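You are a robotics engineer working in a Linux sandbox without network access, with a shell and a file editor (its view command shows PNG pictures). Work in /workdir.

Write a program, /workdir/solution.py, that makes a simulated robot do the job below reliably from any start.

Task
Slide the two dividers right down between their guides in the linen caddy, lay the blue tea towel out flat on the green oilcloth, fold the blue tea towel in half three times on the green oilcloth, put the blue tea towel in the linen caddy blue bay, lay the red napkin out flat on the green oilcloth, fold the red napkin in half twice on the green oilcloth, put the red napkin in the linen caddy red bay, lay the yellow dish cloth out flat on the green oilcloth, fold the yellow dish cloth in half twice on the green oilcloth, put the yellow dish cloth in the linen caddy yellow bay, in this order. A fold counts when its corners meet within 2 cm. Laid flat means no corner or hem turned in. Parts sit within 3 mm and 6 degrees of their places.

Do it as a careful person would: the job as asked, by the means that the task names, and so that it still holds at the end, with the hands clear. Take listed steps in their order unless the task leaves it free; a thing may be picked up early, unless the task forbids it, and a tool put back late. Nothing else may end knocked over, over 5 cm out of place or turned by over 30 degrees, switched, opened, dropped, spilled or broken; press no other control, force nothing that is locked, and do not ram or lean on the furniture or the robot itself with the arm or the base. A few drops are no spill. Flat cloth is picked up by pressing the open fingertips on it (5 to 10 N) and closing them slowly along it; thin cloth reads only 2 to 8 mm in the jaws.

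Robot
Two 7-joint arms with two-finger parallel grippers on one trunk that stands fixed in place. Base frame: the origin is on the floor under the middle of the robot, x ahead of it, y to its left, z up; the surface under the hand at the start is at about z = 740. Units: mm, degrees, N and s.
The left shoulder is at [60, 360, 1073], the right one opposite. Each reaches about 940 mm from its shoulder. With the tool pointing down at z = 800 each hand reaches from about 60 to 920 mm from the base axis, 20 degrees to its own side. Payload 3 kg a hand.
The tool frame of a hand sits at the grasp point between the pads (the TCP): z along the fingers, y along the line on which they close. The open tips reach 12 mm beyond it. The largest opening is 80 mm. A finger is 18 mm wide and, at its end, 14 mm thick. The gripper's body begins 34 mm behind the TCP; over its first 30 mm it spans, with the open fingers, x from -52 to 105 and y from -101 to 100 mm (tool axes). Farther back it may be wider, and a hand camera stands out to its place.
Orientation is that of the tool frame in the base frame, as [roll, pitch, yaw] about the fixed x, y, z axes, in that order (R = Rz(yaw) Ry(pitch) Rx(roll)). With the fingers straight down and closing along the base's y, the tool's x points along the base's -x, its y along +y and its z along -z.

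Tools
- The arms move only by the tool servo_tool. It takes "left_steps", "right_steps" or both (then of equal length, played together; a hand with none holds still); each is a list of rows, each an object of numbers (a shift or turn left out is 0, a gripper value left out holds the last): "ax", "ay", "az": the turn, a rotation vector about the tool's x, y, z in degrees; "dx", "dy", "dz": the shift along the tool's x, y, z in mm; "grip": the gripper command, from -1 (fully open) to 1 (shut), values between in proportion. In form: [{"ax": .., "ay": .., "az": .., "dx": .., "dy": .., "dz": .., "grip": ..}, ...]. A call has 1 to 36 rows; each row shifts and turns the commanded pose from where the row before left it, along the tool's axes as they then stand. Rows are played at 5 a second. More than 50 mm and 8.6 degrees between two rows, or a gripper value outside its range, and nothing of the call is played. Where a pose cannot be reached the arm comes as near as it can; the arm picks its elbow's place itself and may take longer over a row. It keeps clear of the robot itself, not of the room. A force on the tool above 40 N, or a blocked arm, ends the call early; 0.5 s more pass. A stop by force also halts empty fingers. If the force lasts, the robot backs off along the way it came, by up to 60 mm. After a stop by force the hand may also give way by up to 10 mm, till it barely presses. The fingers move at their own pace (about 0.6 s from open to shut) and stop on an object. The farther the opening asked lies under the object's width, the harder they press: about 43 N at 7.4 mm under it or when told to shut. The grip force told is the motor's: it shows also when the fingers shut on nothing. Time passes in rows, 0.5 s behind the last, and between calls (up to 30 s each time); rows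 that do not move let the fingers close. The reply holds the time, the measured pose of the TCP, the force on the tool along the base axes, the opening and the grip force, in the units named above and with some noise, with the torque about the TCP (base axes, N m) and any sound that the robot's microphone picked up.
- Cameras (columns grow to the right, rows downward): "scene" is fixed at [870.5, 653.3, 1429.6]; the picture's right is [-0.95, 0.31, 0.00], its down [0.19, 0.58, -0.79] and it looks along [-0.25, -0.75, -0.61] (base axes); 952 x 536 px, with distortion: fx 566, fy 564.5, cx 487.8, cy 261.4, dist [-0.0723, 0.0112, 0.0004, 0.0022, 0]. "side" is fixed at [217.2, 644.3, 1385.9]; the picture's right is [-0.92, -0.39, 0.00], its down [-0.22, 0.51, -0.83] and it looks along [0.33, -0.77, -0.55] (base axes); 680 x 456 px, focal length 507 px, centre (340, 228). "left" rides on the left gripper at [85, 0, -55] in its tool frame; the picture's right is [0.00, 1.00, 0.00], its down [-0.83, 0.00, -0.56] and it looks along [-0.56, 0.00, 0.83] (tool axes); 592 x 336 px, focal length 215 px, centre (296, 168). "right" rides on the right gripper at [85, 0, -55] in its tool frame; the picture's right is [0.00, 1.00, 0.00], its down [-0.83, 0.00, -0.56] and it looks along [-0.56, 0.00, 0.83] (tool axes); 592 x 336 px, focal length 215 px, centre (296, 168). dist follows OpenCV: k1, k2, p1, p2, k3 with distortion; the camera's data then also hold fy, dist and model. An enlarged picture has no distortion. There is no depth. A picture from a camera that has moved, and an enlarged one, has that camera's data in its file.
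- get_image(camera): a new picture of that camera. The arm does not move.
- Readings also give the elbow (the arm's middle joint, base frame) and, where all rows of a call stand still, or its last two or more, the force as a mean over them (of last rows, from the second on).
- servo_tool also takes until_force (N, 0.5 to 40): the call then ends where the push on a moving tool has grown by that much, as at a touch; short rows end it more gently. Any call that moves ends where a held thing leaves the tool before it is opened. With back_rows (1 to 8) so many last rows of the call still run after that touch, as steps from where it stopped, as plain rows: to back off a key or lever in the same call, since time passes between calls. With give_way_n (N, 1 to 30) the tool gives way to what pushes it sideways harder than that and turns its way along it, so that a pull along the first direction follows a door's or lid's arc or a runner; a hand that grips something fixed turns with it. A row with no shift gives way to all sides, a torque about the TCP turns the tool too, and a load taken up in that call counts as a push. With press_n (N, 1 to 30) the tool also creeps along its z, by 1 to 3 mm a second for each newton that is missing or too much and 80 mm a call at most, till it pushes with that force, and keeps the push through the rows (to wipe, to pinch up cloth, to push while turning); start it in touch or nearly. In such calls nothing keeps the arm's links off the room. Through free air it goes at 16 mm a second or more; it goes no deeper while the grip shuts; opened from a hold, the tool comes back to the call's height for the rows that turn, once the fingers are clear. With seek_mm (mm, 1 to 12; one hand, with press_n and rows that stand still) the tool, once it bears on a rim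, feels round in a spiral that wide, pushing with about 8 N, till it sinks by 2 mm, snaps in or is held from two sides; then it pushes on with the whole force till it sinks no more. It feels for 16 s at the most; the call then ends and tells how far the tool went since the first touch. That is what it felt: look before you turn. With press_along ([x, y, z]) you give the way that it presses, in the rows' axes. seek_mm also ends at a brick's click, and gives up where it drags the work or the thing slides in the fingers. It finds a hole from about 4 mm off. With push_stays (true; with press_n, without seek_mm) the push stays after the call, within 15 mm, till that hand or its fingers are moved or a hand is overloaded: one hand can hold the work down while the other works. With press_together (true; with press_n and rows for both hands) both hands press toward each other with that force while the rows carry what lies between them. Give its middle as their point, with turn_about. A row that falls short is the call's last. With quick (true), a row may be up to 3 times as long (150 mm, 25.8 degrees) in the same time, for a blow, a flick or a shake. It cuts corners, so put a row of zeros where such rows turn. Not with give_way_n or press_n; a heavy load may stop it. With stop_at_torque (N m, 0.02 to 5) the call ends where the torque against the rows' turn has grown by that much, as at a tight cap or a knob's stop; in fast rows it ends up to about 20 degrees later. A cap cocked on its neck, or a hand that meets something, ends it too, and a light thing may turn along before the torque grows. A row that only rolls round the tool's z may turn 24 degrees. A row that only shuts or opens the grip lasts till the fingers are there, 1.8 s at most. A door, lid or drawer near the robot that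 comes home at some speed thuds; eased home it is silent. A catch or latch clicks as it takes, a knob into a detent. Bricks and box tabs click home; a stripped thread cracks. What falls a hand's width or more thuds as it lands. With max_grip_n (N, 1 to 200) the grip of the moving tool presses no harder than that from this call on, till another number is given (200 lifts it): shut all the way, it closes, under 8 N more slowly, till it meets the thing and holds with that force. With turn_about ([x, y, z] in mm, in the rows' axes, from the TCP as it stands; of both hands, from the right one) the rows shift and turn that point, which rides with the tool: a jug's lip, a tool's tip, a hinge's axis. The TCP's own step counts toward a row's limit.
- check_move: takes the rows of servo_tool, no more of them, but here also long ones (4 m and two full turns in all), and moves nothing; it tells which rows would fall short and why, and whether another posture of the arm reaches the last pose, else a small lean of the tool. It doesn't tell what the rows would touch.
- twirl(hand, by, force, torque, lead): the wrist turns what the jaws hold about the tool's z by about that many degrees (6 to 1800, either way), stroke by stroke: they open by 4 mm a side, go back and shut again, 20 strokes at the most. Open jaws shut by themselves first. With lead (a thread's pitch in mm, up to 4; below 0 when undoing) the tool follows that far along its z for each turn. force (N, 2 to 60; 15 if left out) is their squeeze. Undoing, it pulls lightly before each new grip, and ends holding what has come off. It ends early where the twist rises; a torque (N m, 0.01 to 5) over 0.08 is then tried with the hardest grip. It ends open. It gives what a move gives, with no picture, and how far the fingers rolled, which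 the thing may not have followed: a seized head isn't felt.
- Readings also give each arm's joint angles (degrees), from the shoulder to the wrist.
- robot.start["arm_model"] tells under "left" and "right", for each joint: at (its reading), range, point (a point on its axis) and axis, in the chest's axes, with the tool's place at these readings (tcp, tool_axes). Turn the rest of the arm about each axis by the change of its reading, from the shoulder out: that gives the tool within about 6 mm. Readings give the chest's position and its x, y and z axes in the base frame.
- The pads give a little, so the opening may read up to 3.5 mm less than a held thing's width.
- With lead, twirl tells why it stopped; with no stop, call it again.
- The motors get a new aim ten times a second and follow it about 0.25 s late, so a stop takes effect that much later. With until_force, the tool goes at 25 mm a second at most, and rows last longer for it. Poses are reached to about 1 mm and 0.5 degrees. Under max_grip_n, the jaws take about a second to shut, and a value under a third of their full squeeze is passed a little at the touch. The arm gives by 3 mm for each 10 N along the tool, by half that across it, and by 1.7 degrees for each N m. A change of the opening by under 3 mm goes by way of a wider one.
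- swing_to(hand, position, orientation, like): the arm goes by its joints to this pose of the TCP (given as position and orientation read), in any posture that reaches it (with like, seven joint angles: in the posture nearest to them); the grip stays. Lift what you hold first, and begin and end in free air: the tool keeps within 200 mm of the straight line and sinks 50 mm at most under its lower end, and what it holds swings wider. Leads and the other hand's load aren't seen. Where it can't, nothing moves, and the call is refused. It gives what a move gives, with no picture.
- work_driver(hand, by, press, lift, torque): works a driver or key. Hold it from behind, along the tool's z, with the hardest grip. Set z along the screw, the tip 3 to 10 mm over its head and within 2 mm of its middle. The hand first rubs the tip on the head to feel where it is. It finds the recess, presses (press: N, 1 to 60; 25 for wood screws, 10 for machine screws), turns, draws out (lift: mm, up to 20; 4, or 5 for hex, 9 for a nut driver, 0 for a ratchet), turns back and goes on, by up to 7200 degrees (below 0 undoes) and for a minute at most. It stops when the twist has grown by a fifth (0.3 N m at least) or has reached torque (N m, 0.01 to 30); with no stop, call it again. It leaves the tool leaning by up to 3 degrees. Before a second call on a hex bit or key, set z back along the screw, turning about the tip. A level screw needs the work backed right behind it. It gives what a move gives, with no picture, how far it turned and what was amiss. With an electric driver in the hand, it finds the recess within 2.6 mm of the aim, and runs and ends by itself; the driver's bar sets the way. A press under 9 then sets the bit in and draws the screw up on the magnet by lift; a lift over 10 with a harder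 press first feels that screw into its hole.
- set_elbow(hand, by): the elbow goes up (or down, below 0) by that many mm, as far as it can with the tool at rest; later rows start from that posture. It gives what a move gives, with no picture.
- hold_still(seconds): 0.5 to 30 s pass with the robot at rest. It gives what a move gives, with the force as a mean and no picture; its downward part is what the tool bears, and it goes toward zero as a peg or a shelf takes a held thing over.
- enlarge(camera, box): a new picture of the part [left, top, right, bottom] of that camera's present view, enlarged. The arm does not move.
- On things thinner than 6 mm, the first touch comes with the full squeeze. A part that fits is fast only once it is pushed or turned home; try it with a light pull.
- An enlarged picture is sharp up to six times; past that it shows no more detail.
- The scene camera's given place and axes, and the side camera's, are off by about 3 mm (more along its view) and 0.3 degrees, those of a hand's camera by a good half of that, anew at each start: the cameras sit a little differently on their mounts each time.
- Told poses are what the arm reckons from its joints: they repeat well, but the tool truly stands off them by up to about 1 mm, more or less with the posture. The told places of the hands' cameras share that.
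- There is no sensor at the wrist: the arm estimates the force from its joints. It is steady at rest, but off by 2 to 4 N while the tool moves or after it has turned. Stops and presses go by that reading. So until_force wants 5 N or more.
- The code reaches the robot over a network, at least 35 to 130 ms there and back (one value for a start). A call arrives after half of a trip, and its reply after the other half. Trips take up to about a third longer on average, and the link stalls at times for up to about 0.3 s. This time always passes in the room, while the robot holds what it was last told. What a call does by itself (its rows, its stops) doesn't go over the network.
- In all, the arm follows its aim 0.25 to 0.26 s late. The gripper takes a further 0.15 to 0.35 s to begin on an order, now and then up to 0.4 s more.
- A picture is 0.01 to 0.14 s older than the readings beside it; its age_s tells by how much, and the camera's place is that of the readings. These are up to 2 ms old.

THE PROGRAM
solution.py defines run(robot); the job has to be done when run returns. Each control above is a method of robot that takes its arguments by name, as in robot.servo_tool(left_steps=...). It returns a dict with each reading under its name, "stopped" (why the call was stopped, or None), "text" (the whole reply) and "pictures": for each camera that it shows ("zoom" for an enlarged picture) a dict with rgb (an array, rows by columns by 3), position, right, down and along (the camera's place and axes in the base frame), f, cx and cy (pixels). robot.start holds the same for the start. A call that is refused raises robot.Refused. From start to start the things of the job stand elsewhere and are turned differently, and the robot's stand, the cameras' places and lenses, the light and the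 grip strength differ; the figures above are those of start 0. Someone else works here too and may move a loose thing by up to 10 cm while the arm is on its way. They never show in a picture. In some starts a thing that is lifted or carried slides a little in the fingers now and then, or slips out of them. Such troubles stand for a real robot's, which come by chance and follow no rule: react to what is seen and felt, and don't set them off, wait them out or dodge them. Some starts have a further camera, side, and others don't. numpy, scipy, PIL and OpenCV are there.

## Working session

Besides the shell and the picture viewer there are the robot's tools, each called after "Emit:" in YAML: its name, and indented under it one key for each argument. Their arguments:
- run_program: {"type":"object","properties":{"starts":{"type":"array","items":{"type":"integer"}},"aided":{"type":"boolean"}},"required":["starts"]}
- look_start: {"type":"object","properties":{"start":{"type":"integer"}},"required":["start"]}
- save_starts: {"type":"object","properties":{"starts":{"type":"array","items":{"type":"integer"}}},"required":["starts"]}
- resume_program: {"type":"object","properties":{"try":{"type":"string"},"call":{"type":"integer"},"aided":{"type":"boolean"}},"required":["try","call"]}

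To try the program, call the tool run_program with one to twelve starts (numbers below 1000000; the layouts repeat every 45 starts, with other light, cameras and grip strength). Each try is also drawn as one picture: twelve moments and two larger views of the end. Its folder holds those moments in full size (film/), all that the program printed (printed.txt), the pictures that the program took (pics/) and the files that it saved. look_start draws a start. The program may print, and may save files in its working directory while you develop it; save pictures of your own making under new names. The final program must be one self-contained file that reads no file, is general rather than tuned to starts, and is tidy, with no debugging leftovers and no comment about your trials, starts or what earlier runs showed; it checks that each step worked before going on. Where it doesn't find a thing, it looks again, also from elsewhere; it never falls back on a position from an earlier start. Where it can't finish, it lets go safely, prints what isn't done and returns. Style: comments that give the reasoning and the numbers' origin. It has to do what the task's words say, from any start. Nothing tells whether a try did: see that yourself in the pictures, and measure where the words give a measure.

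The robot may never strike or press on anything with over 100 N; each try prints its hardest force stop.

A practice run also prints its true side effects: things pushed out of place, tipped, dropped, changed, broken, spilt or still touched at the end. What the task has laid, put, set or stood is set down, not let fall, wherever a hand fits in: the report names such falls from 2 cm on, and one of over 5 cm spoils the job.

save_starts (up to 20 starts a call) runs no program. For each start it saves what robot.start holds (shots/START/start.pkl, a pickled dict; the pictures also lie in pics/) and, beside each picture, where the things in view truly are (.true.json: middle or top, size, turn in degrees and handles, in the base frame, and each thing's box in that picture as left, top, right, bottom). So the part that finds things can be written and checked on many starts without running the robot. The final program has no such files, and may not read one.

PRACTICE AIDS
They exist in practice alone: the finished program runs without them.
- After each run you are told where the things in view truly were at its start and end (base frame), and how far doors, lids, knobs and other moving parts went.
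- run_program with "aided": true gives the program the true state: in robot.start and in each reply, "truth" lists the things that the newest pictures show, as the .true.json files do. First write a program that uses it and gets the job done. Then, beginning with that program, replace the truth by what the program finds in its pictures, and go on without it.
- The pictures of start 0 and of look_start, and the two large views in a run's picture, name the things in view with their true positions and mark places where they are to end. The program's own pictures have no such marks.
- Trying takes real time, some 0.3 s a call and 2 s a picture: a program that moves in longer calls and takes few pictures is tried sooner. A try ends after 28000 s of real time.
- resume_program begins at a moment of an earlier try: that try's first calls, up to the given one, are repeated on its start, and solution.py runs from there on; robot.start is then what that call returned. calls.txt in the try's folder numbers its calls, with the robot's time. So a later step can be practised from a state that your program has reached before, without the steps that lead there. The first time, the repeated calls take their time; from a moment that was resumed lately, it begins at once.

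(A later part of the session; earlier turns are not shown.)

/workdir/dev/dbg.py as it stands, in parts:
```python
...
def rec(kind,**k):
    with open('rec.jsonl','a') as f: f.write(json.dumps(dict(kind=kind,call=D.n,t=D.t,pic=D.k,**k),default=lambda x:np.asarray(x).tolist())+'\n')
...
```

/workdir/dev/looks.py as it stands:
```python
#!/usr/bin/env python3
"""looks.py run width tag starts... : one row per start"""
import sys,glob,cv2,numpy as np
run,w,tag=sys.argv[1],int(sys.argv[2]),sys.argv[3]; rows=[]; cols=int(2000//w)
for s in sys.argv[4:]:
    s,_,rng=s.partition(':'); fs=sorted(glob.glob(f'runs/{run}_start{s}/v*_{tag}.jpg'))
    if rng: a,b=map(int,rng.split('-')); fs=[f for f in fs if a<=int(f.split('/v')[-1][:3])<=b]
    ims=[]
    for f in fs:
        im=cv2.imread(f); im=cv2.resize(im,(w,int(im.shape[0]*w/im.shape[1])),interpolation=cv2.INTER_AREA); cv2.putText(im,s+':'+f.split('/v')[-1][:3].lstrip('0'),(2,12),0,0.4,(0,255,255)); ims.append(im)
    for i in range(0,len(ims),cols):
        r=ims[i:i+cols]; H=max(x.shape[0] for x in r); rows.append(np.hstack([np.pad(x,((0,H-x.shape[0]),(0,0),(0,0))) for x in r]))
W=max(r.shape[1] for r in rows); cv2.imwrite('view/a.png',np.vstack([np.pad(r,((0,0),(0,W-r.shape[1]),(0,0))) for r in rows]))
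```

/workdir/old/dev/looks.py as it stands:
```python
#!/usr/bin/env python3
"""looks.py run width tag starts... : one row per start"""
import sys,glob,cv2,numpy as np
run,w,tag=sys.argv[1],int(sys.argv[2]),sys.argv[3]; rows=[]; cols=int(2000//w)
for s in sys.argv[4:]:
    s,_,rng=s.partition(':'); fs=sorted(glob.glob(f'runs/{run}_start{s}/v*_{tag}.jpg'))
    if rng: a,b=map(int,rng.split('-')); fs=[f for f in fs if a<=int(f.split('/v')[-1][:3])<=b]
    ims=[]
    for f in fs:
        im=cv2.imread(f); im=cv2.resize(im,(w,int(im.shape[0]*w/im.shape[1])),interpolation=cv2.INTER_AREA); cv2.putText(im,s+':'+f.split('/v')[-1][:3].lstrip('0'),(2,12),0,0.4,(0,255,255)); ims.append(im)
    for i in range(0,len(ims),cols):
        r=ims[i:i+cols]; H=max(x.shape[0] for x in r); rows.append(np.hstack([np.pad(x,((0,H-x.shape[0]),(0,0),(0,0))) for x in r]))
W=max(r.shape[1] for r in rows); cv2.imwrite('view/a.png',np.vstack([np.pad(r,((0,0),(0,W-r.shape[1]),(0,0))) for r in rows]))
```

```bash
cd /workdir; python3 - <<'E'
import json,glob,numpy as np
I=lambda x:str(np.round(x).astype(int).tolist()).replace(' ','')
for f in sorted(glob.glob('runs/034_start*/rec.jsonl'),key=lambda d:int(d.split('start')[1].split('/')[0])):
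  for l in open(f):
    r=json.loads(l); o=r.get('opt',{})
    if r['kind']=='fold' and r['layers']==2:
        print(f.split('/')[1][4:],r['name'],'call',r['call'],'pic',r['pic'],r['errs'],'jaws',o['jaws'],'ease',o['ease'],'gaps',o['gaps'],o.get('upgap'),I(o['span'][1:]),'top',round(o['top']))
        print('   before',I(r['before']),'up',I(o['up']))
        print('   laid',I(o['laid']),'after',I(r['after']),I(r['l1']))
E
```

```text
start0 blue call 142 pic 16 [3, 16, 16, 18, 33, 35] jaws 76 ease 1 gaps [4.0, 11.2] [4.0, 11.0] [30,130,10] top 948
   before [[595,-317,748],[386,43,744],[385,44,741],[594,-315,741]] up [[500,-157,758],[489,-133,756],[505,-122,741],[493,-136,755]]
   laid [[470,-150,741],[459,-139,748],[449,-125,741],[470,-148,748]] after [[473,-150,741],[460,-137,748],[450,-124,741],[473,-147,748]] [150,104,156,119]
start0 red call 274 pic 36 [2, 12, 14, 18, 19, 20] jaws 76 ease 0 gaps [2.2, 2.8] [2.2, 2.8] [29,128,10] top 886
   before [[564,-264,741],[415,-10,741],[413,-7,741],[562,-257,753]] up [[498,-146,752],[506,-145,744],[485,-142,755],[510,-156,759]]
   laid [[497,-128,742],[486,-129,741],[491,-145,741],[499,-128,741]] after [[499,-127,742],[487,-128,741],[492,-145,741],[501,-127,741]] [139,142,165,151]
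start0 yellow call 373 pic 52 [9, 10, 13, 26, 35, 38] jaws 58 ease 0 gaps [3.8, 7.8] [3.8, 4.0] [29,110,14] top 878
   before [[436,-21,741],[438,-23,743],[564,-245,743],[566,-242,741]] up [[503,-144,742],[480,-98,785],[507,-145,747],[510,-141,743]]
   laid [[492,-145,741],[531,-151,741],[502,-144,741],[492,-135,742]] after [[491,-144,741],[525,-153,744],[501,-144,741],[492,-135,742]] [120,133,135,136]
start1 blue call 133 pic 17 [22, 57, 76, 80, 131, 144] jaws 58 ease 1 gaps [3.1, 11.7] [3.1, 11.7] [30,129,10] top 957
   before [[539,-268,750],[337,93,746],[334,93,741],[538,-266,748]] up [[449,-95,764],[436,-64,750],[445,-42,741],[536,-70,749]]
   laid [[411,-88,741],[391,-80,747],[360,-32,741],[362,48,741]] after [[415,-87,741],[394,-79,748],[364,-31,741],[367,49,741]] [179,129,201,144]
start1 yellow call 450 pic 50 [3, 15, 15, 32, 33, 46] jaws 76 ease 0 gaps [4.2, 4.0] [4.0, 4.0] [45,107,10] top 868
   before [[549,-185,741],[370,-4,741],[364,1,742],[543,-179,749]] up [[486,-96,741],[455,-90,757],[449,-89,758],[481,-100,762]]
   laid [[430,-61,746],[454,-83,741],[452,-86,743],[468,-88,741]] after [[430,-62,746],[454,-83,741],[453,-86,743],[468,-88,741]] [124,125,130,156]
start4 red call 276 pic 23 [6, 7, 13, 31, 37, 44] jaws 76 ease 0 gaps [2.6, 4.2] [2.6, 3.1] [31,124,10] top 886
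   before [[536,-315,743],[513,-309,741],[386,-44,742],[377,-68,743]] up [[466,-209,755],[444,-192,765],[455,-159,742],[438,-185,770]]
   laid [[455,-197,741],[464,-205,748],[433,-174,743],[460,-200,748]] after [[455,-196,741],[464,-205,748],[433,-174,743],[459,-200,748]] [145,152,154,163]
start4 yellow call 404 pic 42 [2, 3, 4, 10, 10, 14] jaws 58 ease 1 gaps [4.4, 6.2] [4.4, 5.9] [29,109,14] top 878
   before [[516,-293,741],[390,-70,742],[390,-70,744],[516,-292,744]] up [[455,-180,748],[453,-173,745],[452,-171,751],[461,-190,755]]
   laid [[447,-182,744],[443,-183,746],[445,-184,748],[456,-187,741]] after [[447,-182,744],[443,-183,746],[446,-184,748],[456,-187,741]] [127,130,131,134]
start7 yellow call 476 pic 43 [4, 14, 19, 21, 25, 39] jaws 76 ease 0 gaps [3.3, 3.9] [3.3, 3.9] [45,109,10] top 868
   before [[370,-104,741],[373,-104,744],[551,-282,751],[548,-284,741]] up [[456,-196,754],[450,-189,763],[470,-219,767],[464,-198,754]]
   laid [[439,-170,746],[453,-181,750],[468,-195,741],[450,-177,751]] after [[439,-170,746],[454,-181,752],[469,-195,741],[451,-178,751]] [120,128,140,149]
start8 blue call 132 pic 14 [3, 4, 6, 21, 21, 23] jaws 76 ease 0 gaps [8.0, 13.2] [4.2, 13.0] [29,127,14] top 948
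   before [[545,-270,741],[340,92,744],[337,95,746],[542,-265,743]] up [[456,-96,741],[436,-68,752],[431,-68,755],[450,-103,757]]
   laid [[404,-86,744],[420,-102,746],[420,-105,750],[421,-98,743]] after [[407,-86,744],[422,-101,744],[422,-104,746],[424,-98,742]] [154,106,155,108]
start9 blue call 160 pic 19 [4, 5, 19, 23, 24, 27] jaws 76 ease 1 gaps [3.6, 4.1] [3.6, 4.1] [29,125,10] top 948
   before [[289,40,748],[493,-318,750],[494,-320,741],[289,37,742]] up [[381,-122,760],[392,-148,760],[407,-133,745],[397,-125,750]]
   laid [[364,-147,751],[369,-147,741],[353,-132,741],[351,-128,745]] after [[365,-148,750],[370,-148,741],[354,-132,741],[352,-128,746]] [150,104,149,111]
start12 blue call 193 pic 23 [6, 22, 95, 102, 114, 120] jaws 58 ease 0 gaps [3.5, 10.3] [3.2, 10.1] [30,128,10] top 957
   before [[544,-364,742],[353,-7,743],[347,3,741],[540,-363,741]] up [[455,-180,748],[434,-172,773],[472,-123,741],[536,-189,741]]
   laid [[402,-190,745],[422,-202,741],[363,-102,741],[359,-96,741]] after [[405,-190,746],[425,-200,741],[366,-103,741],[362,-98,741]] [180,106,197,187]
start12 yellow call 616 pic 64 [24, 25, 28, 51, 53, 76] jaws 58 ease 0 gaps [2.8, 4.4] [2.8, 4.4] [36,107,14] top 878
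   before [[510,-287,743],[392,-82,766],[458,-85,758],[510,-288,741]] up [[436,-209,788],[435,-143,766],[456,-148,741],[447,-198,769]]
   laid [[486,-210,743],[447,-178,760],[427,-162,741],[465,-199,749]] after [[486,-210,742],[446,-178,760],[427,-162,741],[465,-199,749]] [117,132,161,155]
start13 blue call 96 pic 15 [2, 4, 6, 14, 15, 16] jaws 76 ease 0 gaps [5.2, 8.1] [4.6, 5.5] [30,127,14] top 948
   before [[592,-273,743],[394,84,743],[385,86,741],[593,-273,741]] up [[496,-95,750],[497,-72,760],[488,-83,751],[493,-90,748]]
   laid [[467,-106,743],[471,-89,746],[463,-100,744],[465,-102,743]] after [[470,-105,743],[474,-89,746],[466,-100,744],[467,-102,743]] [147,110,154,105]
start21 red call 286 pic 27 [2, 4, 6, 8, 9, 11] jaws 58 ease 1 gaps [2.3, 4.6] [2.3, 3.4] [43,127,7] top 896
   before [[553,-249,746],[350,-38,741],[350,-39,742],[553,-250,747]] up [[457,-154,766],[443,-153,763],[441,-149,767],[455,-156,767]]
   laid [[456,-154,741],[446,-152,741],[449,-155,743],[457,-154,741]] after [[455,-154,741],[446,-152,741],[449,-155,742],[457,-155,741]] [142,146,152,148]
start21 yellow call 394 pic 46 [5, 10, 14, 36, 40, 50] jaws 76 ease 1 gaps [3.4, 12.5] [3.4, 12.5] [43,109,10] top 868
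   before [[547,-233,746],[369,-50,745],[371,-52,742],[549,-233,744]] up [[473,-134,750],[452,-129,759],[454,-126,753],[493,-144,741]]
   laid [[443,-123,746],[451,-129,751],[442,-118,746],[417,-92,750]] after [[443,-123,746],[451,-129,752],[442,-118,746],[417,-92,750]] [129,130,137,166]
start30 red call 293 pic 26 [2, 13, 15, 19, 21, 32] jaws 76 ease 1 gaps [2.6, 3.0] [2.6, 3.0] [29,123,14] top 886
   before [[564,-262,741],[560,-260,742],[415,-3,742],[418,-9,741]] up [[513,-146,741],[492,-136,760],[476,-105,753],[495,-133,748]]
   laid [[475,-128,743],[504,-142,741],[489,-141,744],[490,-140,741]] after [[475,-128,742],[504,-142,741],[489,-141,745],[491,-141,741]] [140,142,144,168]
start30 yellow call 415 pic 43 [19, 23, 234, 247, 249, 261] jaws 76 ease 0 gaps [5.9, 3.6] [4.3, 3.6] [135,246,0] top 868
   before [[598,-230,744],[589,-223,741],[421,-29,741],[418,-52,741]] up [[624,-202,825],[609,-194,812],[446,-5,836],[462,-34,831]]
   laid [[564,-197,758],[550,-181,754],[581,67,750],[575,38,746]] after [[559,-197,754],[542,-181,746],[574,64,748],[559,52,742]] [254,70,255,85]
```

```bash
cd /workdir; grep -h STOP runs/034_start{9,26}/log.txt | cut -c1-210 | awk 'NR%6==1' | head -24; grep -A12 Traceback runs/034_start*/log.txt | cut -c1-170 | tail -14
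```

```text
[28 t=43 r=98] STOP servo_tool row 4 (right hand): the force on the tool passed its limit at 40 N  [533, 8, 754] [23, 39, 12, 116, -18, 27, -78] [331, -287, 755] [2, 15, 11, 161, -54, 24, -3]
[44 t=74 r=177] STOP servo_tool row 3 (left hand): the force on the tool passed its limit at 40 N  [345, 146, 754] [30, 20, 2, 159, -24, 1, 13] [537, -28, 754] [16, 39, 17, 117, -23, 28, -88]
[66 t=110 r=280] STOP servo_tool row 3 (right hand): the force on the tool passed its limit at 40 N  [607, -216, 756] [36, 71, 21, 55, -34, 52, -117] [265, -220, 757] [1, 14, 27, 168, 9, 17, 19]
[78 t=127 r=313] STOP servo_tool row 3 (right hand): the force on the tool passed its limit at 40 N  [613, -217, 755] [36, 72, 21, 54, -35, 52, -117] [261, -222, 757] [3, 13, 26, 169, 11, 17, 17]
[225 t=380 r=1090] STOP servo_tool row 3 (right hand): the force on the tool passed its limit at 40 N  [543, -15, 754] [26, 41, 11, 111, -15, 30, -29] [334, -206, 754] [28, 18, 8, 166, 29, -5, 46]
[237 t=398 r=1143] STOP servo_tool row 2 (right hand): the force on the tool passed its limit at 40 N  [531, -7, 754] [21, 40, 16, 114, -22, 28, -85] [326, -188, 755] [34, 18, 5, 166, 27, -4, -30]
[249 t=417 r=1193] STOP servo_tool row 3 (right hand): the force on the tool passed its limit at 40 N  [319, -6, 754] [40, 26, 10, 144, -25, 11, -26] [334, -204, 755] [32, 18, 5, 166, 29, -4, -118]
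[261 t=436 r=1237] STOP servo_tool row 1 (right hand): the force on the tool passed its limit at 40 N  [545, -3, 754] [18, 42, 18, 112, -24, 28, -84] [356, -170, 754] [35, 19, 0, 161, 8, 0, -16]
[412 t=691 r=1830] STOP servo_tool row 1 (right hand): the force on the tool passed its limit at 40 N  [511, -10, 754] [30, 38, 8, 117, -11, 26, -25] [332, -224, 755] [23, 17, 4, 169, 3, -6, 14]
[424 t=708 r=1865] STOP servo_tool row 3 (right hand): the force on the tool passed its limit at 40 N  [375, 9, 755] [36, 27, 9, 140, -18, 14, -32] [357, -207, 754] [20, 18, 4, 163, -8, 0, -55]
[444 t=742 r=1928] STOP servo_tool row 7 (right hand): the force on the tool passed its limit at 40 N  [401, 8, 755] [29, 30, 13, 136, -23, 16, -37] [360, -206, 756] [12, 19, 5, 161, -34, 1, -29]
[172 t=306 r=919] STOP servo_tool row 1 (right hand): the force on the tool passed its limit at 40 N  [365, 91, 755] [38, 22, 2, 152, -8, 6, -42] [364, -292, 756] [6, 16, 0, 160, -64, 12, -2]
[345 t=582 r=1626] STOP servo_tool row 3 (right hand): the force on the tool passed its limit at 40 N  [608, -140, 755] [31, 61, 16, 74, -20, 47, -33] [374, -209, 754] [23, 19, -2, 161, -18, -1, 18]
[356 t=596 r=1656] STOP servo_tool row 3 (right hand): the force on the tool passed its limit at 40 N  [609, -144, 755] [31, 62, 16, 72, -20, 48, -36] [373, -205, 754] [26, 19, -3, 161, -16, 0, 19]
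[368 t=614 r=1695] STOP servo_tool row 7 (right hand): the force on the tool passed its limit at 40 N  [603, -148, 754] [31, 62, 17, 72, -21, 48, -41] [377, -188, 754] [31, 20, -4, 159, -10, 1, 20]
[445 t=736 r=1902] STOP servo_tool row 3 (right hand): the force on the tool passed its limit at 40 N  [389, 7, 754] [36, 28, 8, 137, -16, 15, -32] [390, -219, 754] [22, 19, 0, 160, -3, 1, -64]
[478 t=785 r=1971] STOP servo_tool row 3 (right hand): the force on the tool passed its limit at 40 N  [394, 6, 754] [32, 29, 11, 136, -21, 16, -30] [391, -222, 754] [21, 19, 0, 160, -5, 1, -63]
[489 t=800 r=1991] STOP servo_tool row 3 (right hand): the force on the tool passed its limit at 40 N  [405, 4, 754] [30, 30, 13, 135, -22, 17, -28] [400, -224, 754] [19, 20, 0, 158, -11, 2, -59]
[509 t=826 r=2028] STOP servo_tool row 7 (right hand): the force on the tool passed its limit at 40 N  [417, 5, 754] [34, 30, 9, 134, -15, 17, -34] [414, -220, 754] [14, 21, 4, 156, -18, 4, -54]
runs/034_start12/log.txt:[616 t=1026 r=2602] Traceback (most recent call last):
runs/034_start12/log.txt-  File "solution.py", line 1455, in run
runs/034_start12/log.txt-    try: main(robot)
runs/034_start12/log.txt-         ~~~~^^^^^^^
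runs/034_start12/log.txt-  File "solution.py", line 1447, in main
runs/034_start12/log.txt-    fo.stow(cloth,fo.fold(cloth,sight))
runs/034_start12/log.txt-    ~~~~~~~^^^^^^^^^^^^^^^^^^^^^^^^^^^^
runs/034_start12/log.txt-  File "solution.py", line 1401, in stow
runs/034_start12/log.txt-    grasp = min(self.grasps(hand, hold, sight, thickness), key=lambda grasp: abs(grasp.stance.yaw - 90))
runs/034_start12/log.txt-ValueError: min() iterable argument is empty
runs/034_start12/log.txt-
```

```bash
cd /workdir; ls old old/ctx4 old/ctx5
```

```text
old:
ctx4
ctx5
dev
src

old/ctx4:
src
x_fold.py

old/ctx5:
10_head.py
20_arms.py
30_vision.py
40_shape.py
50_bench.py
55_pinch.py
60_spread.py
65_fold.py
dbg.py
e17.py
e18.py
```

```bash
cd /workdir; cat old/ctx4/65_fold.py; sed -n 20,34p runs/034_start9/calls.txt | cut -c1-250; sed -n 1,22p runs/034_start9/log.txt | cut -c1-200
```

```text
20 30.4 s servo_tool
21 31.3 s servo_tool
22 33.0 s servo_tool
23 35.9 s servo_tool
24 36.9 s swing_to
25 37.0 s enlarge
26 37.1 s enlarge
27 40.5 s servo_tool
28 41.7 s servo_tool
29 43.0 s servo_tool
30 44.2 s servo_tool
31 47.7 s servo_tool
32 47.8 s enlarge
33 47.9 s enlarge
34 51.5 s servo_tool
[7 t=4 r=8] oil [469.8 -89.8] [202.5 236.2] {'left': array([-0.4, -0.3], dtype=float32), 'right': array([-0.2, -0.3], dtype=float32)}
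[10 t=6 r=11] look 1 0.28 own [[477,-210,745],[439,-93,741],[520,7,741],[627,-60,743]] open 0.29 top 809.0
[13 t=14 r=22] bear 1 ['z2.3 f9.0', 'z2.4 f10.1']
[14 t=17 r=31] pinch 44 ['l z2.6 g3.1', 'r z2.3 g2.4']
[17 t=25 r=55] taut [2.9, 2.6] 410
[23 t=37 r=85] elbow left [21.3, 9.6, 4.2, 98.8, 9.2, 92.5, 24.4]
[25 t=37 r=86] look 2 0.54 own [[335,-299,741],[564,-4,750],[362,182,747],[499,-110,744]] open 0.55 top 768.0
[27 t=42 r=93] bear 0 ['z2.1 f8.9', 'z2.7 f14.6']
[28 t=43 r=98] STOP servo_tool row 4 (right hand): the force on the tool passed its limit at 40 N  [533, 8, 754] [23, 39, 12, 116, -18, 27, -78] [331, -287, 755] [2, 15, 11, 161, -54, 24, -3]
[28 t=43 r=98] TROUBLE stopped in row 4 (right hand): the force on the tool passed its limit at 40 N (the readings are from after the stop); the commanded pose is now the measured one
[32 t=48 r=108] look 3 0.54 own [[338,-299,741],[567,-4,747],[362,182,747],[499,-110,744]] open 0.55 top 768.0
[34 t=53 r=118] STOP servo_tool row 3 (left hand): the force on the tool passed its limit at 40 N  [350, 154, 755] [31, 19, 0, 160, -16, 1, 5] [539, -18, 754] [17, 40, 17, 115, -23, 28, -86]
[35 t=55 r=125] STOP servo_tool row 3 (left hand): the force on the tool passed its limit at 40 N  [350, 154, 754] [31, 19, 0, 160, -16, 0, 5] [539, -18, 754] [17, 40, 17, 115, -23, 28, -86]
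[36 t=56 r=130] STOP servo_tool row 3 (left hand): the force on the tool passed its limit at 40 N  [350, 154, 754] [31, 19, 0, 160, -16, 0, 5] [540, -17, 754] [17, 40, 17, 115, -23, 28, -86]
[37 t=58 r=136] STOP servo_tool row 3 (left hand): the force on the tool passed its limit at 40 N  [351, 153, 754] [31, 19, 0, 160, -16, 0, 5] [540, -17, 754] [17, 40, 17, 115, -23, 28, -86]
[37 t=58 r=136] bear 3 ['z2.5 f2.0', 'z2.1 f3.1']
[38 t=60 r=144] STOP servo_tool row 8 (left hand): the force on the tool passed its limit at 40 N  [344, 145, 754] [34, 20, 0, 160, -16, 0, 6] [534, -24, 754] [17, 39, 17, 117, -24, 27, -85]
[38 t=60 r=144] TROUBLE stopped in row 8 (left hand): the force on the tool passed its limit at 40 N (the readings are from after the stop); the commanded pose is now the measured one
[42 t=68 r=164] look 4 0.54 own [[338,-300,741],[568,-11,746],[352,184,741],[501,-108,745]] open 0.56 top 768.0
[44 t=74 r=177] STOP servo_tool row 3 (left hand): the force on the tool passed its limit at 40 N  [345, 146, 754] [30, 20, 2, 159, -24, 1, 13] [537, -28, 754] [16, 39, 17, 117, -23, 28, -88]
[45 t=75 r=179] STOP servo_tool row 1 (left hand): the force on the tool passed its limit at 40 N  [345, 146, 754] [30, 20, 2, 159, -24, 1, 13] [537, -28, 754] [16, 39, 17, 117, -23, 28, -88]
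[46 t=76 r=184] STOP servo_tool row 3 (left hand): the force on the tool passed its limit at 40 N  [345, 145, 754] [30, 20, 1, 159, -24, 1, 13] [537, -28, 754] [16, 39, 17, 117, -23, 28, -88]cat: old/ctx4/65_fold.py: No such file or directory
```

```bash
cd /workdir; cat old/ctx4/x_fold.py; ls old/ctx4/src runs | tr '\n' ' ' | cut -c1-2500; cat runs/034_start13/rec.jsonl | grep '"look"' | head -1 | cut -c1-900
```

```text
def mid_fold(sp,cloth,F,layers):
    b,a=sp.bench,sp.arms; c=F.centre
    if layers==1:
        u=F.normals[0]-F.normals[2]; u=unit(u); L=(F.lengths[1]+F.lengths[3])/2; G=40; press=7; st={}
        for h,side in (('left',1),('right',3)):
            p=F.along(side,[0.5])[0]-F.normals[side]*(22 if F.lengths[0]>350 else 14); yaw=heading(left_of(u)*-SIDE[h])
            for pitch in (0,-12,10,20):
                st[h]=skimming(Stance(at(p,TOUCH),yaw,pitch*toward(yaw)),G,2)
                if b.fits(h,st[h]): break
        d=vec(-1,0); steps=5
    else:
        u=unit(F.normals[1]-F.normals[3]); L=(F.lengths[0]+F.lengths[2])/2; G=opt('G',50,70); press=opt('press',7,14,22); steps=opt('steps',4,8)
        c=(F.along(0,[0.5])[0]+F.along(2,[0.5])[0])/2; st={'right':skimming(Stance(at(c,TOUCH),heading(u)-90),G,2*layers)}; d=vec(0,1); a.move({'left':b.aside('left')})
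    dbg_draw(st,f'M{layers}'); hands=list(st)
    a.follow(a.route([(each(st,lambda s:s.level(b.CRUISE)),550),(each(st,lambda s:s.moved(UP*25)),350),(each(st,lambda s:s.moved(UP*6)),120)]),G)
    a.grip(hands,[G,G],press_n=press); a.grip(hands,[G-x for x in np.linspace(4,G*0.7,steps)]+[0,0],press_n=press); D.opt['gaps']=[a.gap(h) for h in hands]
    if not all(map(sp.holding,hands)): raise Trouble('fold pinch missed')
    H=L/2+15; turn=wrap(heading(d)-heading(u),0,180)
    def placed(mid,height,angle):
        return {h:eased_reach(h,Stance(at(mid+turned(x.xy-c,angle),TOUCH+height),x.yaw+angle,x.lean)) for h,x in st.items()}
    a.trace(lambda t:placed(c,5+(H-5)*t,0),1.4); b.zoom(hands[0],[[c[0]+x,c[1]+y,741] for x in (-120,120) for y in (-120,120)]); D.opt['up']=own(cloth.name); D.opt['upgap']=[a.gap(h) for h in hands]
    run=opt('run',60,120); end=b.middle+vec(0,-8); e=end+d*(L/4-12 if layers>1 else L/4+10); s=e-d*(L/2+run-20)
    a.trace(lambda t:placed(c+(s-c)*t,H,turn*t),1.2); low=2*layers*2+3; k=run/dist(s,e)
    a.trace(lambda t:placed(s+(e-s)*t,np.interp(t,(0,k,1),(H,H-45,low)),turn),opt('pace',1.4,2.4)); D.opt.update(d=d,L=L,pad=e)
    sp.release(d,4*layers,2,hands)
def page_fold(sp,cloth,F,layers):
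    b,a=sp.bench,sp.arms; bite=opt('bite',26,38); grasps={}; goals={}
    if layers==1:
        for h,k,t in (('left',1,2),('right',0,3)):
            n=F.normals[0]; side=-SIDE[h]*left_of(n)*(22 if F.lengths[0]>350 and h=='right' else 13); p=F.corners[k]+side-n*(bite-22); yaw=heading(-SIDE[h]*left_of(n))
            for pitch in (0,-12,10,20):
                s=skimming(Stance(at(p,TOUCH),yaw,pitch*toward(yaw)),44,2)
                if b.fits(h,s): break
            grasps[h]=Grasp(s,-n,0); goals[h]=F.corners[t]+side
        d=F.normals[2]
    else:
        n=F.normals[1]; p=F.along(1,[0.5])[0]-n*(bite-22); lean=opt('scoop',0.6,1.0)*math.degrees(math.atan(2*layers/55))
        s=skimming(Stance(at(p,TOUCH),heading(n)-90,-n*lean),44,2); grasps={'right':Grasp(s,-n,0)}; goals={'right':F.along(3,[0.5])[0]}; d=F.normals[3]; a.move({'left':b.aside('left')})
    dbg_draw(grasps,f'P{layers}'); hands=list(grasps); held=sp.pinch(grasps); D.opt['gaps']=[a.gap(h) for h in hands]; tipshot(b,hands)
    short=opt('short',10,22); low=2*layers*2+3; arc=opt('arc',0.65,0.9); ends={h:Stance(at(goals[h]-d*short,TOUCH+low),held[h].yaw+wrap(heading(-d)-heading(n)),held[h].lean if layers==1 else (0,0)) for h in hands}
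    span=np.mean([dist(held[h].xy,ends[h].xy) for h in hands])
    def curve(t):
        z=arc*span/2*(1-(math.hypot(2*t-1,0.15)-0.15)/(math.hypot(1,0.15)-0.15))*0.92
        return {h:eased_reach(h,held[h].blend(ends[h],t).moved(UP*z)) for h in hands}
    a.trace(curve,3.0); tipshot(b,hands); D.opt.update(d=d,pad=[ends[h].xy for h in hands],laid=own(cloth.name))
    sp.release(d,4*layers,opt('release',1,2),hands)
def folds(sp,cloth,sight):
    b=sp.bench
    for k in range(cloth.folds):
        layers=2**k; F=Frame(sight.ring); D.frame=F; before=own(cloth.name); a0=sight.area; how=opt('how','M','P')
        (mid_fold if how=='M' else page_fold)(sp,cloth,F,layers); o=dict(D.opt); sp.last_holds=[]
        sight=b.look(cloth); G=Frame(sight.ring); D.frame=G; closeup(b,sight,'f'); c=own(cloth.name)
        e=[round(x) for x in sorted(dist(c[i,:2],c[j,:2]) for i,j in itertools.combinations(range(4),2))]
        rec('fold',name=cloth.colour,layers=layers,opt=o,before=before,after=c,errs=e,l0=F.lengths,l1=G.lengths,c0=F.corners,c1=G.corners,ratio=sight.area/a0,missing=G.missing(G.corners),top=thing(cloth.name)['top_z'])
        say('fold',how,layers,e,round(sight.area/a0,2))
        if not 0.42<sight.area/a0<0.64: break
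    dbg_draw({},'done')
old/ctx4/src: 10_head.py 20_arms.py 30_vision.py 40_shape.py 50_bench.py 60_spread.py  runs: 004_start0 005_start0 006_start0 006_start2 006_start3 007_start0 007_start1 007_start2 007_start3 007_start4 007_start5 008_start0 008_start1 008_start2 008_start3 008_start4 008_start5 009_start0 009_start1 009_start2 009_start3 009_start4 009_start5 009_start6 009_start7 009_start8 009_start9 010_start3 011_start3 012_start3 013_start3 014_start2 015_start0 016_start0 016_start1 016_start10 016_start11 016_start2 016_start3 016_start4 016_start5 016_start9 017_start1 018_start1 019_start1 020_start12 020_start15 020_start16 020_start18 020_start2 020_start20 020_start23 020_start29 020_start3 020_start37 020_start5 020_start7 021_start29 022_start29 023_start29 024_start29 025_start3 026_start3 027_start3 028_start3 029_start3 030_start2 031_start3 032_start3 033_start3 034_start0 034_start1 034_start11 034_start12 034_start13 034_start21 034_start26 034_start30 034_start4 034_start7 034_start8 034_start9 
{"kind": "look", "call": 10, "t": 5.0, "pic": 0, "name": "blue", "share": 0.2222715173025732, "truth": {"name": "blue tea towel", "centre": [589.0, -53.0, 760.0], "corners": [[492.0, -25.0, 773.0], [556.0, -169.0, 749.0], [714.0, -97.0, 741.0], [592.0, 57.0, 741.0]], "top_z": 810.0, "own_corners": [[556.0, -169.0, 749.0], [537.0, -52.0, 741.0], [592.0, 57.0, 741.0], [714.0, -97.0, 741.0]], "lies_open": 0.24}, "opt": {}}
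```

```bash
cd /workdir; python3 dev/looks.py 034 490 'f' 0 4 13 8 >/dev/null; python3 - <<'E'
import glob,cv2,numpy as np,json
ims=[]
for f in sorted(glob.glob('runs/034_start*/rec.jsonl'),key=lambda d:int(d.split('start')[1].split('/')[0])):
  for l in open(f):
    r=json.loads(l)
    if r['kind']=='fold' and r['layers']==2:
        d=f.rsplit('/',1)[0]; im=cv2.imread(f"{d}/v{r['pic']:03d}_f.jpg")[:,70:520]; im=cv2.resize(im,(380,284),interpolation=cv2.INTER_AREA); cv2.putText(im,f"{d.split('start')[1]} e{r['errs'][-1]}",(3,18),0,0.6,(255,255,255),2); ims.append(im)
ims=ims[:15]
cv2.imwrite('view/a.png',np.vstack([np.hstack(ims[i:i+5]) for i in range(0,15,5)]))
E
```

```text
(no output)
```

View /workdir/view/a.png

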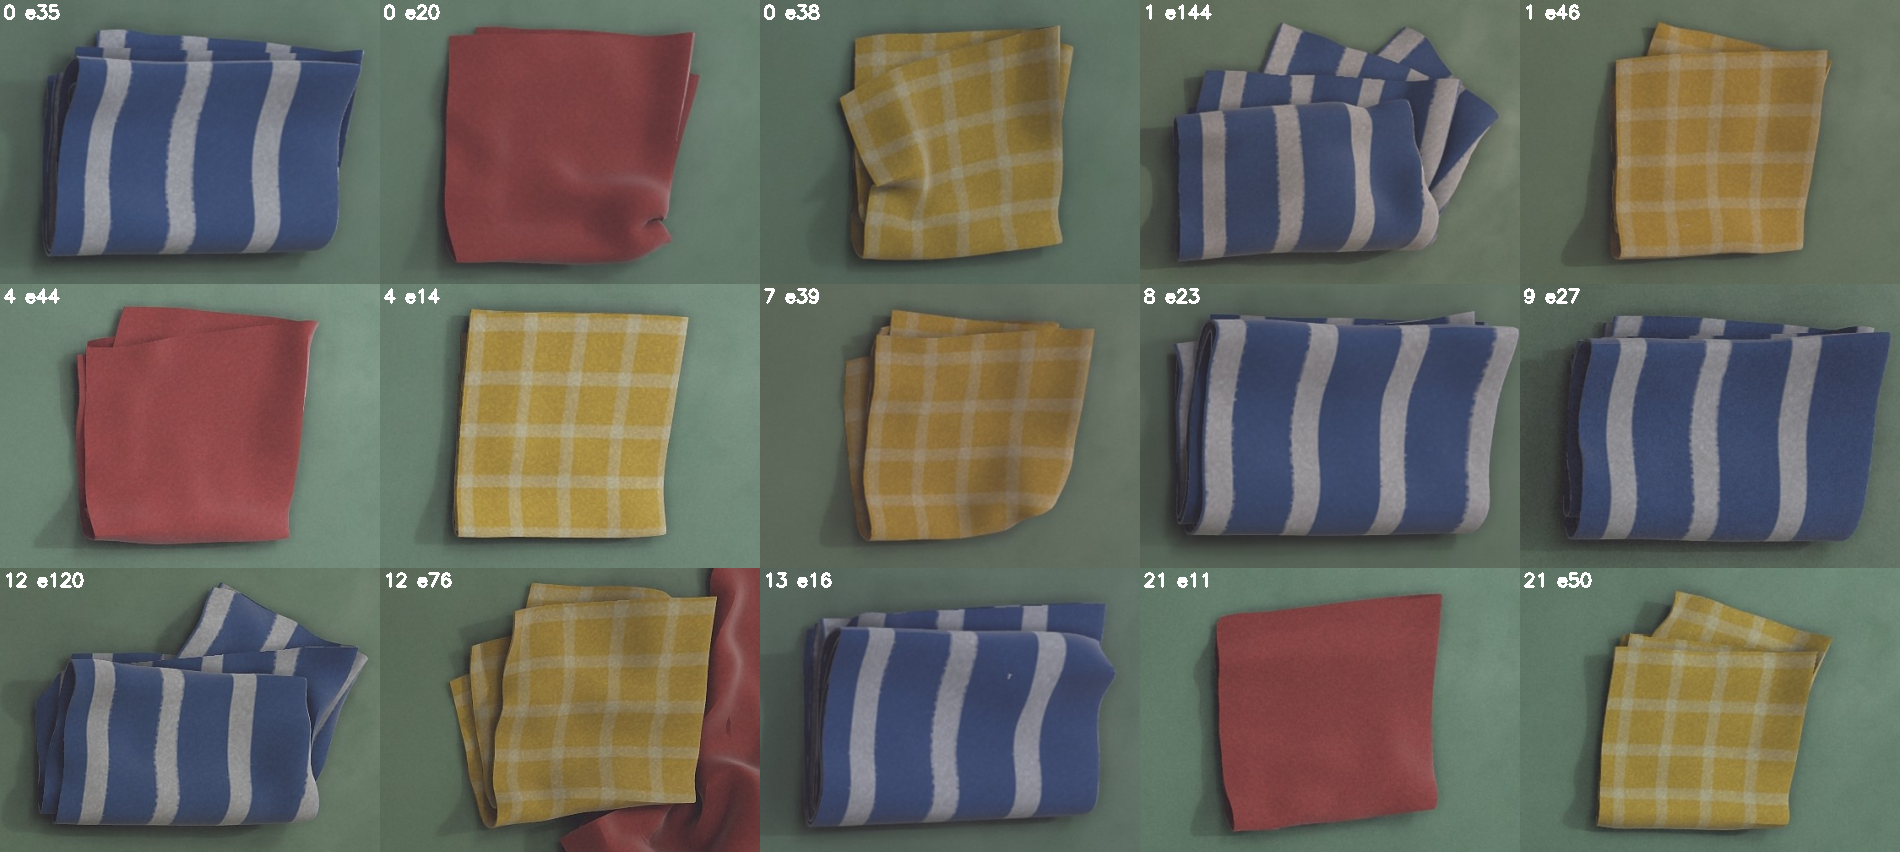

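```bash
cd /workdir; python3 - <<'E'
import json,glob,numpy as np,math
I=lambda x:str(np.round(x).astype(int).tolist()).replace(' ','')
for f in sorted(glob.glob('runs/034_start*/rec.jsonl'),key=lambda d:int(d.split('start')[1].split('/')[0])):
  for l in open(f):
    r=json.loads(l); o=r.get('opt',{})
    if r['kind']=='fold' and r['layers']==2 and o['span'][1]<90:
        c,line,w,sp=o['span']; v=np.array([math.cos(math.radians(line)),math.sin(math.radians(line))]); u=np.array([-v[1],v[0]])
        B=np.array(r['before']); s=(B[:,:2]-c)@u; t=(B[:,:2]-c)@v
        top=[i for i in range(4) if s[i]>0]; bot=[i for i in range(4) if s[i]<0]
        top.sort(key=lambda i:-B[i,2]); bot.sort(key=lambda i:-B[i,2])
        S=np.array(o['shut']); ss=(S[:,:2]-c)@u; st=(S[:,:2]-c)@v
        L=np.array(o['laid']); ref=L[:,:2].mean(0); U=np.array(o['up'])
        idx=top+bot
        print(f.split('/')[1][9:],r['name'][0],'e',r['errs'][-1],'j',o['jaws'],o['ease'],o['gaps'],'| len0',I(abs(s[idx])),'t0',I(t[idx]),'drawn',I(abs(s[idx])-abs(ss[idx])),'dt',I(st[idx]-t[idx]),'| upz',I(U[idx,2]-740),'laid back',I(-(L[idx,0]-ref[0])),'y',I(L[idx,1]-ref[1]))
E
```

```text
0 b e 35 j 76 1 [4.0, 11.2] | len0 [209,210,207,205] t0 [-68,-68,-67,-66] drawn [30,28,28,28] dt [-1,1,5,3] | upz [16,1,18,15] laid back [3,13,-8,-8] y [2,16,-10,-8]
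0 r e 20 j 76 0 [2.2, 2.8] | len0 [146,150,141,148] t0 [-73,-73,-66,-67] drawn [33,36,34,34] dt [1,1,-2,-1] | upz [4,15,19,12] laid back [7,2,-6,-4] y [4,-12,4,4]
0 y e 38 j 58 0 [3.8, 7.8] | len0 [127,129,129,127] t0 [-63,-63,-62,-59] drawn [26,23,22,21] dt [4,3,4,3] | upz [45,2,7,3] laid back [-27,12,2,12] y [-7,-1,0,9]
1 b e 144 j 58 1 [3.1, 11.7] | len0 [208,210,205,203] t0 [-66,-68,-72,-71] drawn [19,19,24,24] dt [-2,-1,4,3] | upz [10,1,24,9] laid back [-10,21,-30,19] y [-42,6,-50,86]
1 y e 46 j 76 0 [4.2, 4.0] | len0 [131,123,123,131] t0 [-63,-62,-62,-62] drawn [35,33,34,35] dt [2,1,-2,-2] | upz [18,17,22,1] laid back [-1,-3,-17,21] y [-6,-4,-8,18]
4 r e 44 j 76 0 [2.6, 4.2] | len0 [140,156,154,137] t0 [-73,-53,-64,-80] drawn [35,33,37,37] dt [2,-1,-5,-3] | upz [30,2,15,25] laid back [-7,20,-2,-11] y [-6,20,-3,-11]
4 y e 14 j 58 1 [4.4, 6.2] | len0 [128,128,127,128] t0 [-67,-67,-63,-64] drawn [13,13,20,19] dt [8,8,-1,-1] | upz [11,5,15,8] laid back [3,5,-8,1] y [0,1,-3,2]
7 y e 39 j 76 0 [3.3, 3.9] | len0 [126,128,125,125] t0 [-61,-63,-61,-65] drawn [36,35,36,33] dt [-1,-1,-8,-7] | upz [23,14,27,14] laid back [0,14,-16,2] y [0,11,-14,4]
8 b e 23 j 76 0 [8.0, 13.2] | len0 [206,202,209,214] t0 [-72,-71,-67,-67] drawn [30,28,30,30] dt [4,4,1,2] | upz [15,12,17,1] laid back [-4,-4,-5,12] y [-7,-4,0,12]
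9 b e 27 j 76 1 [3.6, 4.1] | len0 [205,202,207,210] t0 [-73,-75,-66,-66] drawn [29,29,30,30] dt [-1,-1,1,1] | upz [20,10,20,5] laid back [-5,8,-10,6] y [-8,10,-8,6]
12 b e 120 j 58 0 [3.5, 10.3] | len0 [197,209,208,205] t0 [-61,-62,-71,-74] drawn [24,25,23,22] dt [2,3,2,2] | upz [33,1,8,1] laid back [-36,24,-16,28] y [-54,46,-42,52]
12 y e 76 j 58 0 [2.8, 4.4] | len0 [125,84,110,111] t0 [-52,-1,-77,-78] drawn [21,16,41,28] dt [2,1,-14,-9] | upz [26,1,48,29] laid back [9,29,-30,-9] y [9,25,-23,-12]
13 b e 16 j 76 0 [5.2, 8.1] | len0 [202,208,206,207] t0 [-61,-68,-69,-69] drawn [35,35,34,35] dt [2,1,-3,-3] | upz [20,11,10,8] laid back [-4,4,0,2] y [10,-1,-7,-3]
21 r e 11 j 58 1 [2.3, 4.6] | len0 [146,147,147,146] t0 [-74,-74,-70,-69] drawn [30,30,30,30] dt [-6,-6,0,-2] | upz [27,23,27,26] laid back [3,6,-5,-4] y [-1,2,0,0]
21 y e 50 j 76 1 [3.4, 12.5] | len0 [128,125,127,128] t0 [-66,-66,-62,-60] drawn [29,27,30,25] dt [4,3,-4,-1] | upz [19,13,10,1] laid back [-13,-4,-5,21] y [-14,-2,-8,24]
30 r e 32 j 76 1 [2.6, 3.0] | len0 [152,145,143,147] t0 [-70,-70,-66,-64] drawn [35,28,45,25] dt [-3,-1,-9,-2] | upz [13,8,20,1] laid back [0,0,-14,14] y [-3,-2,-4,10]
```

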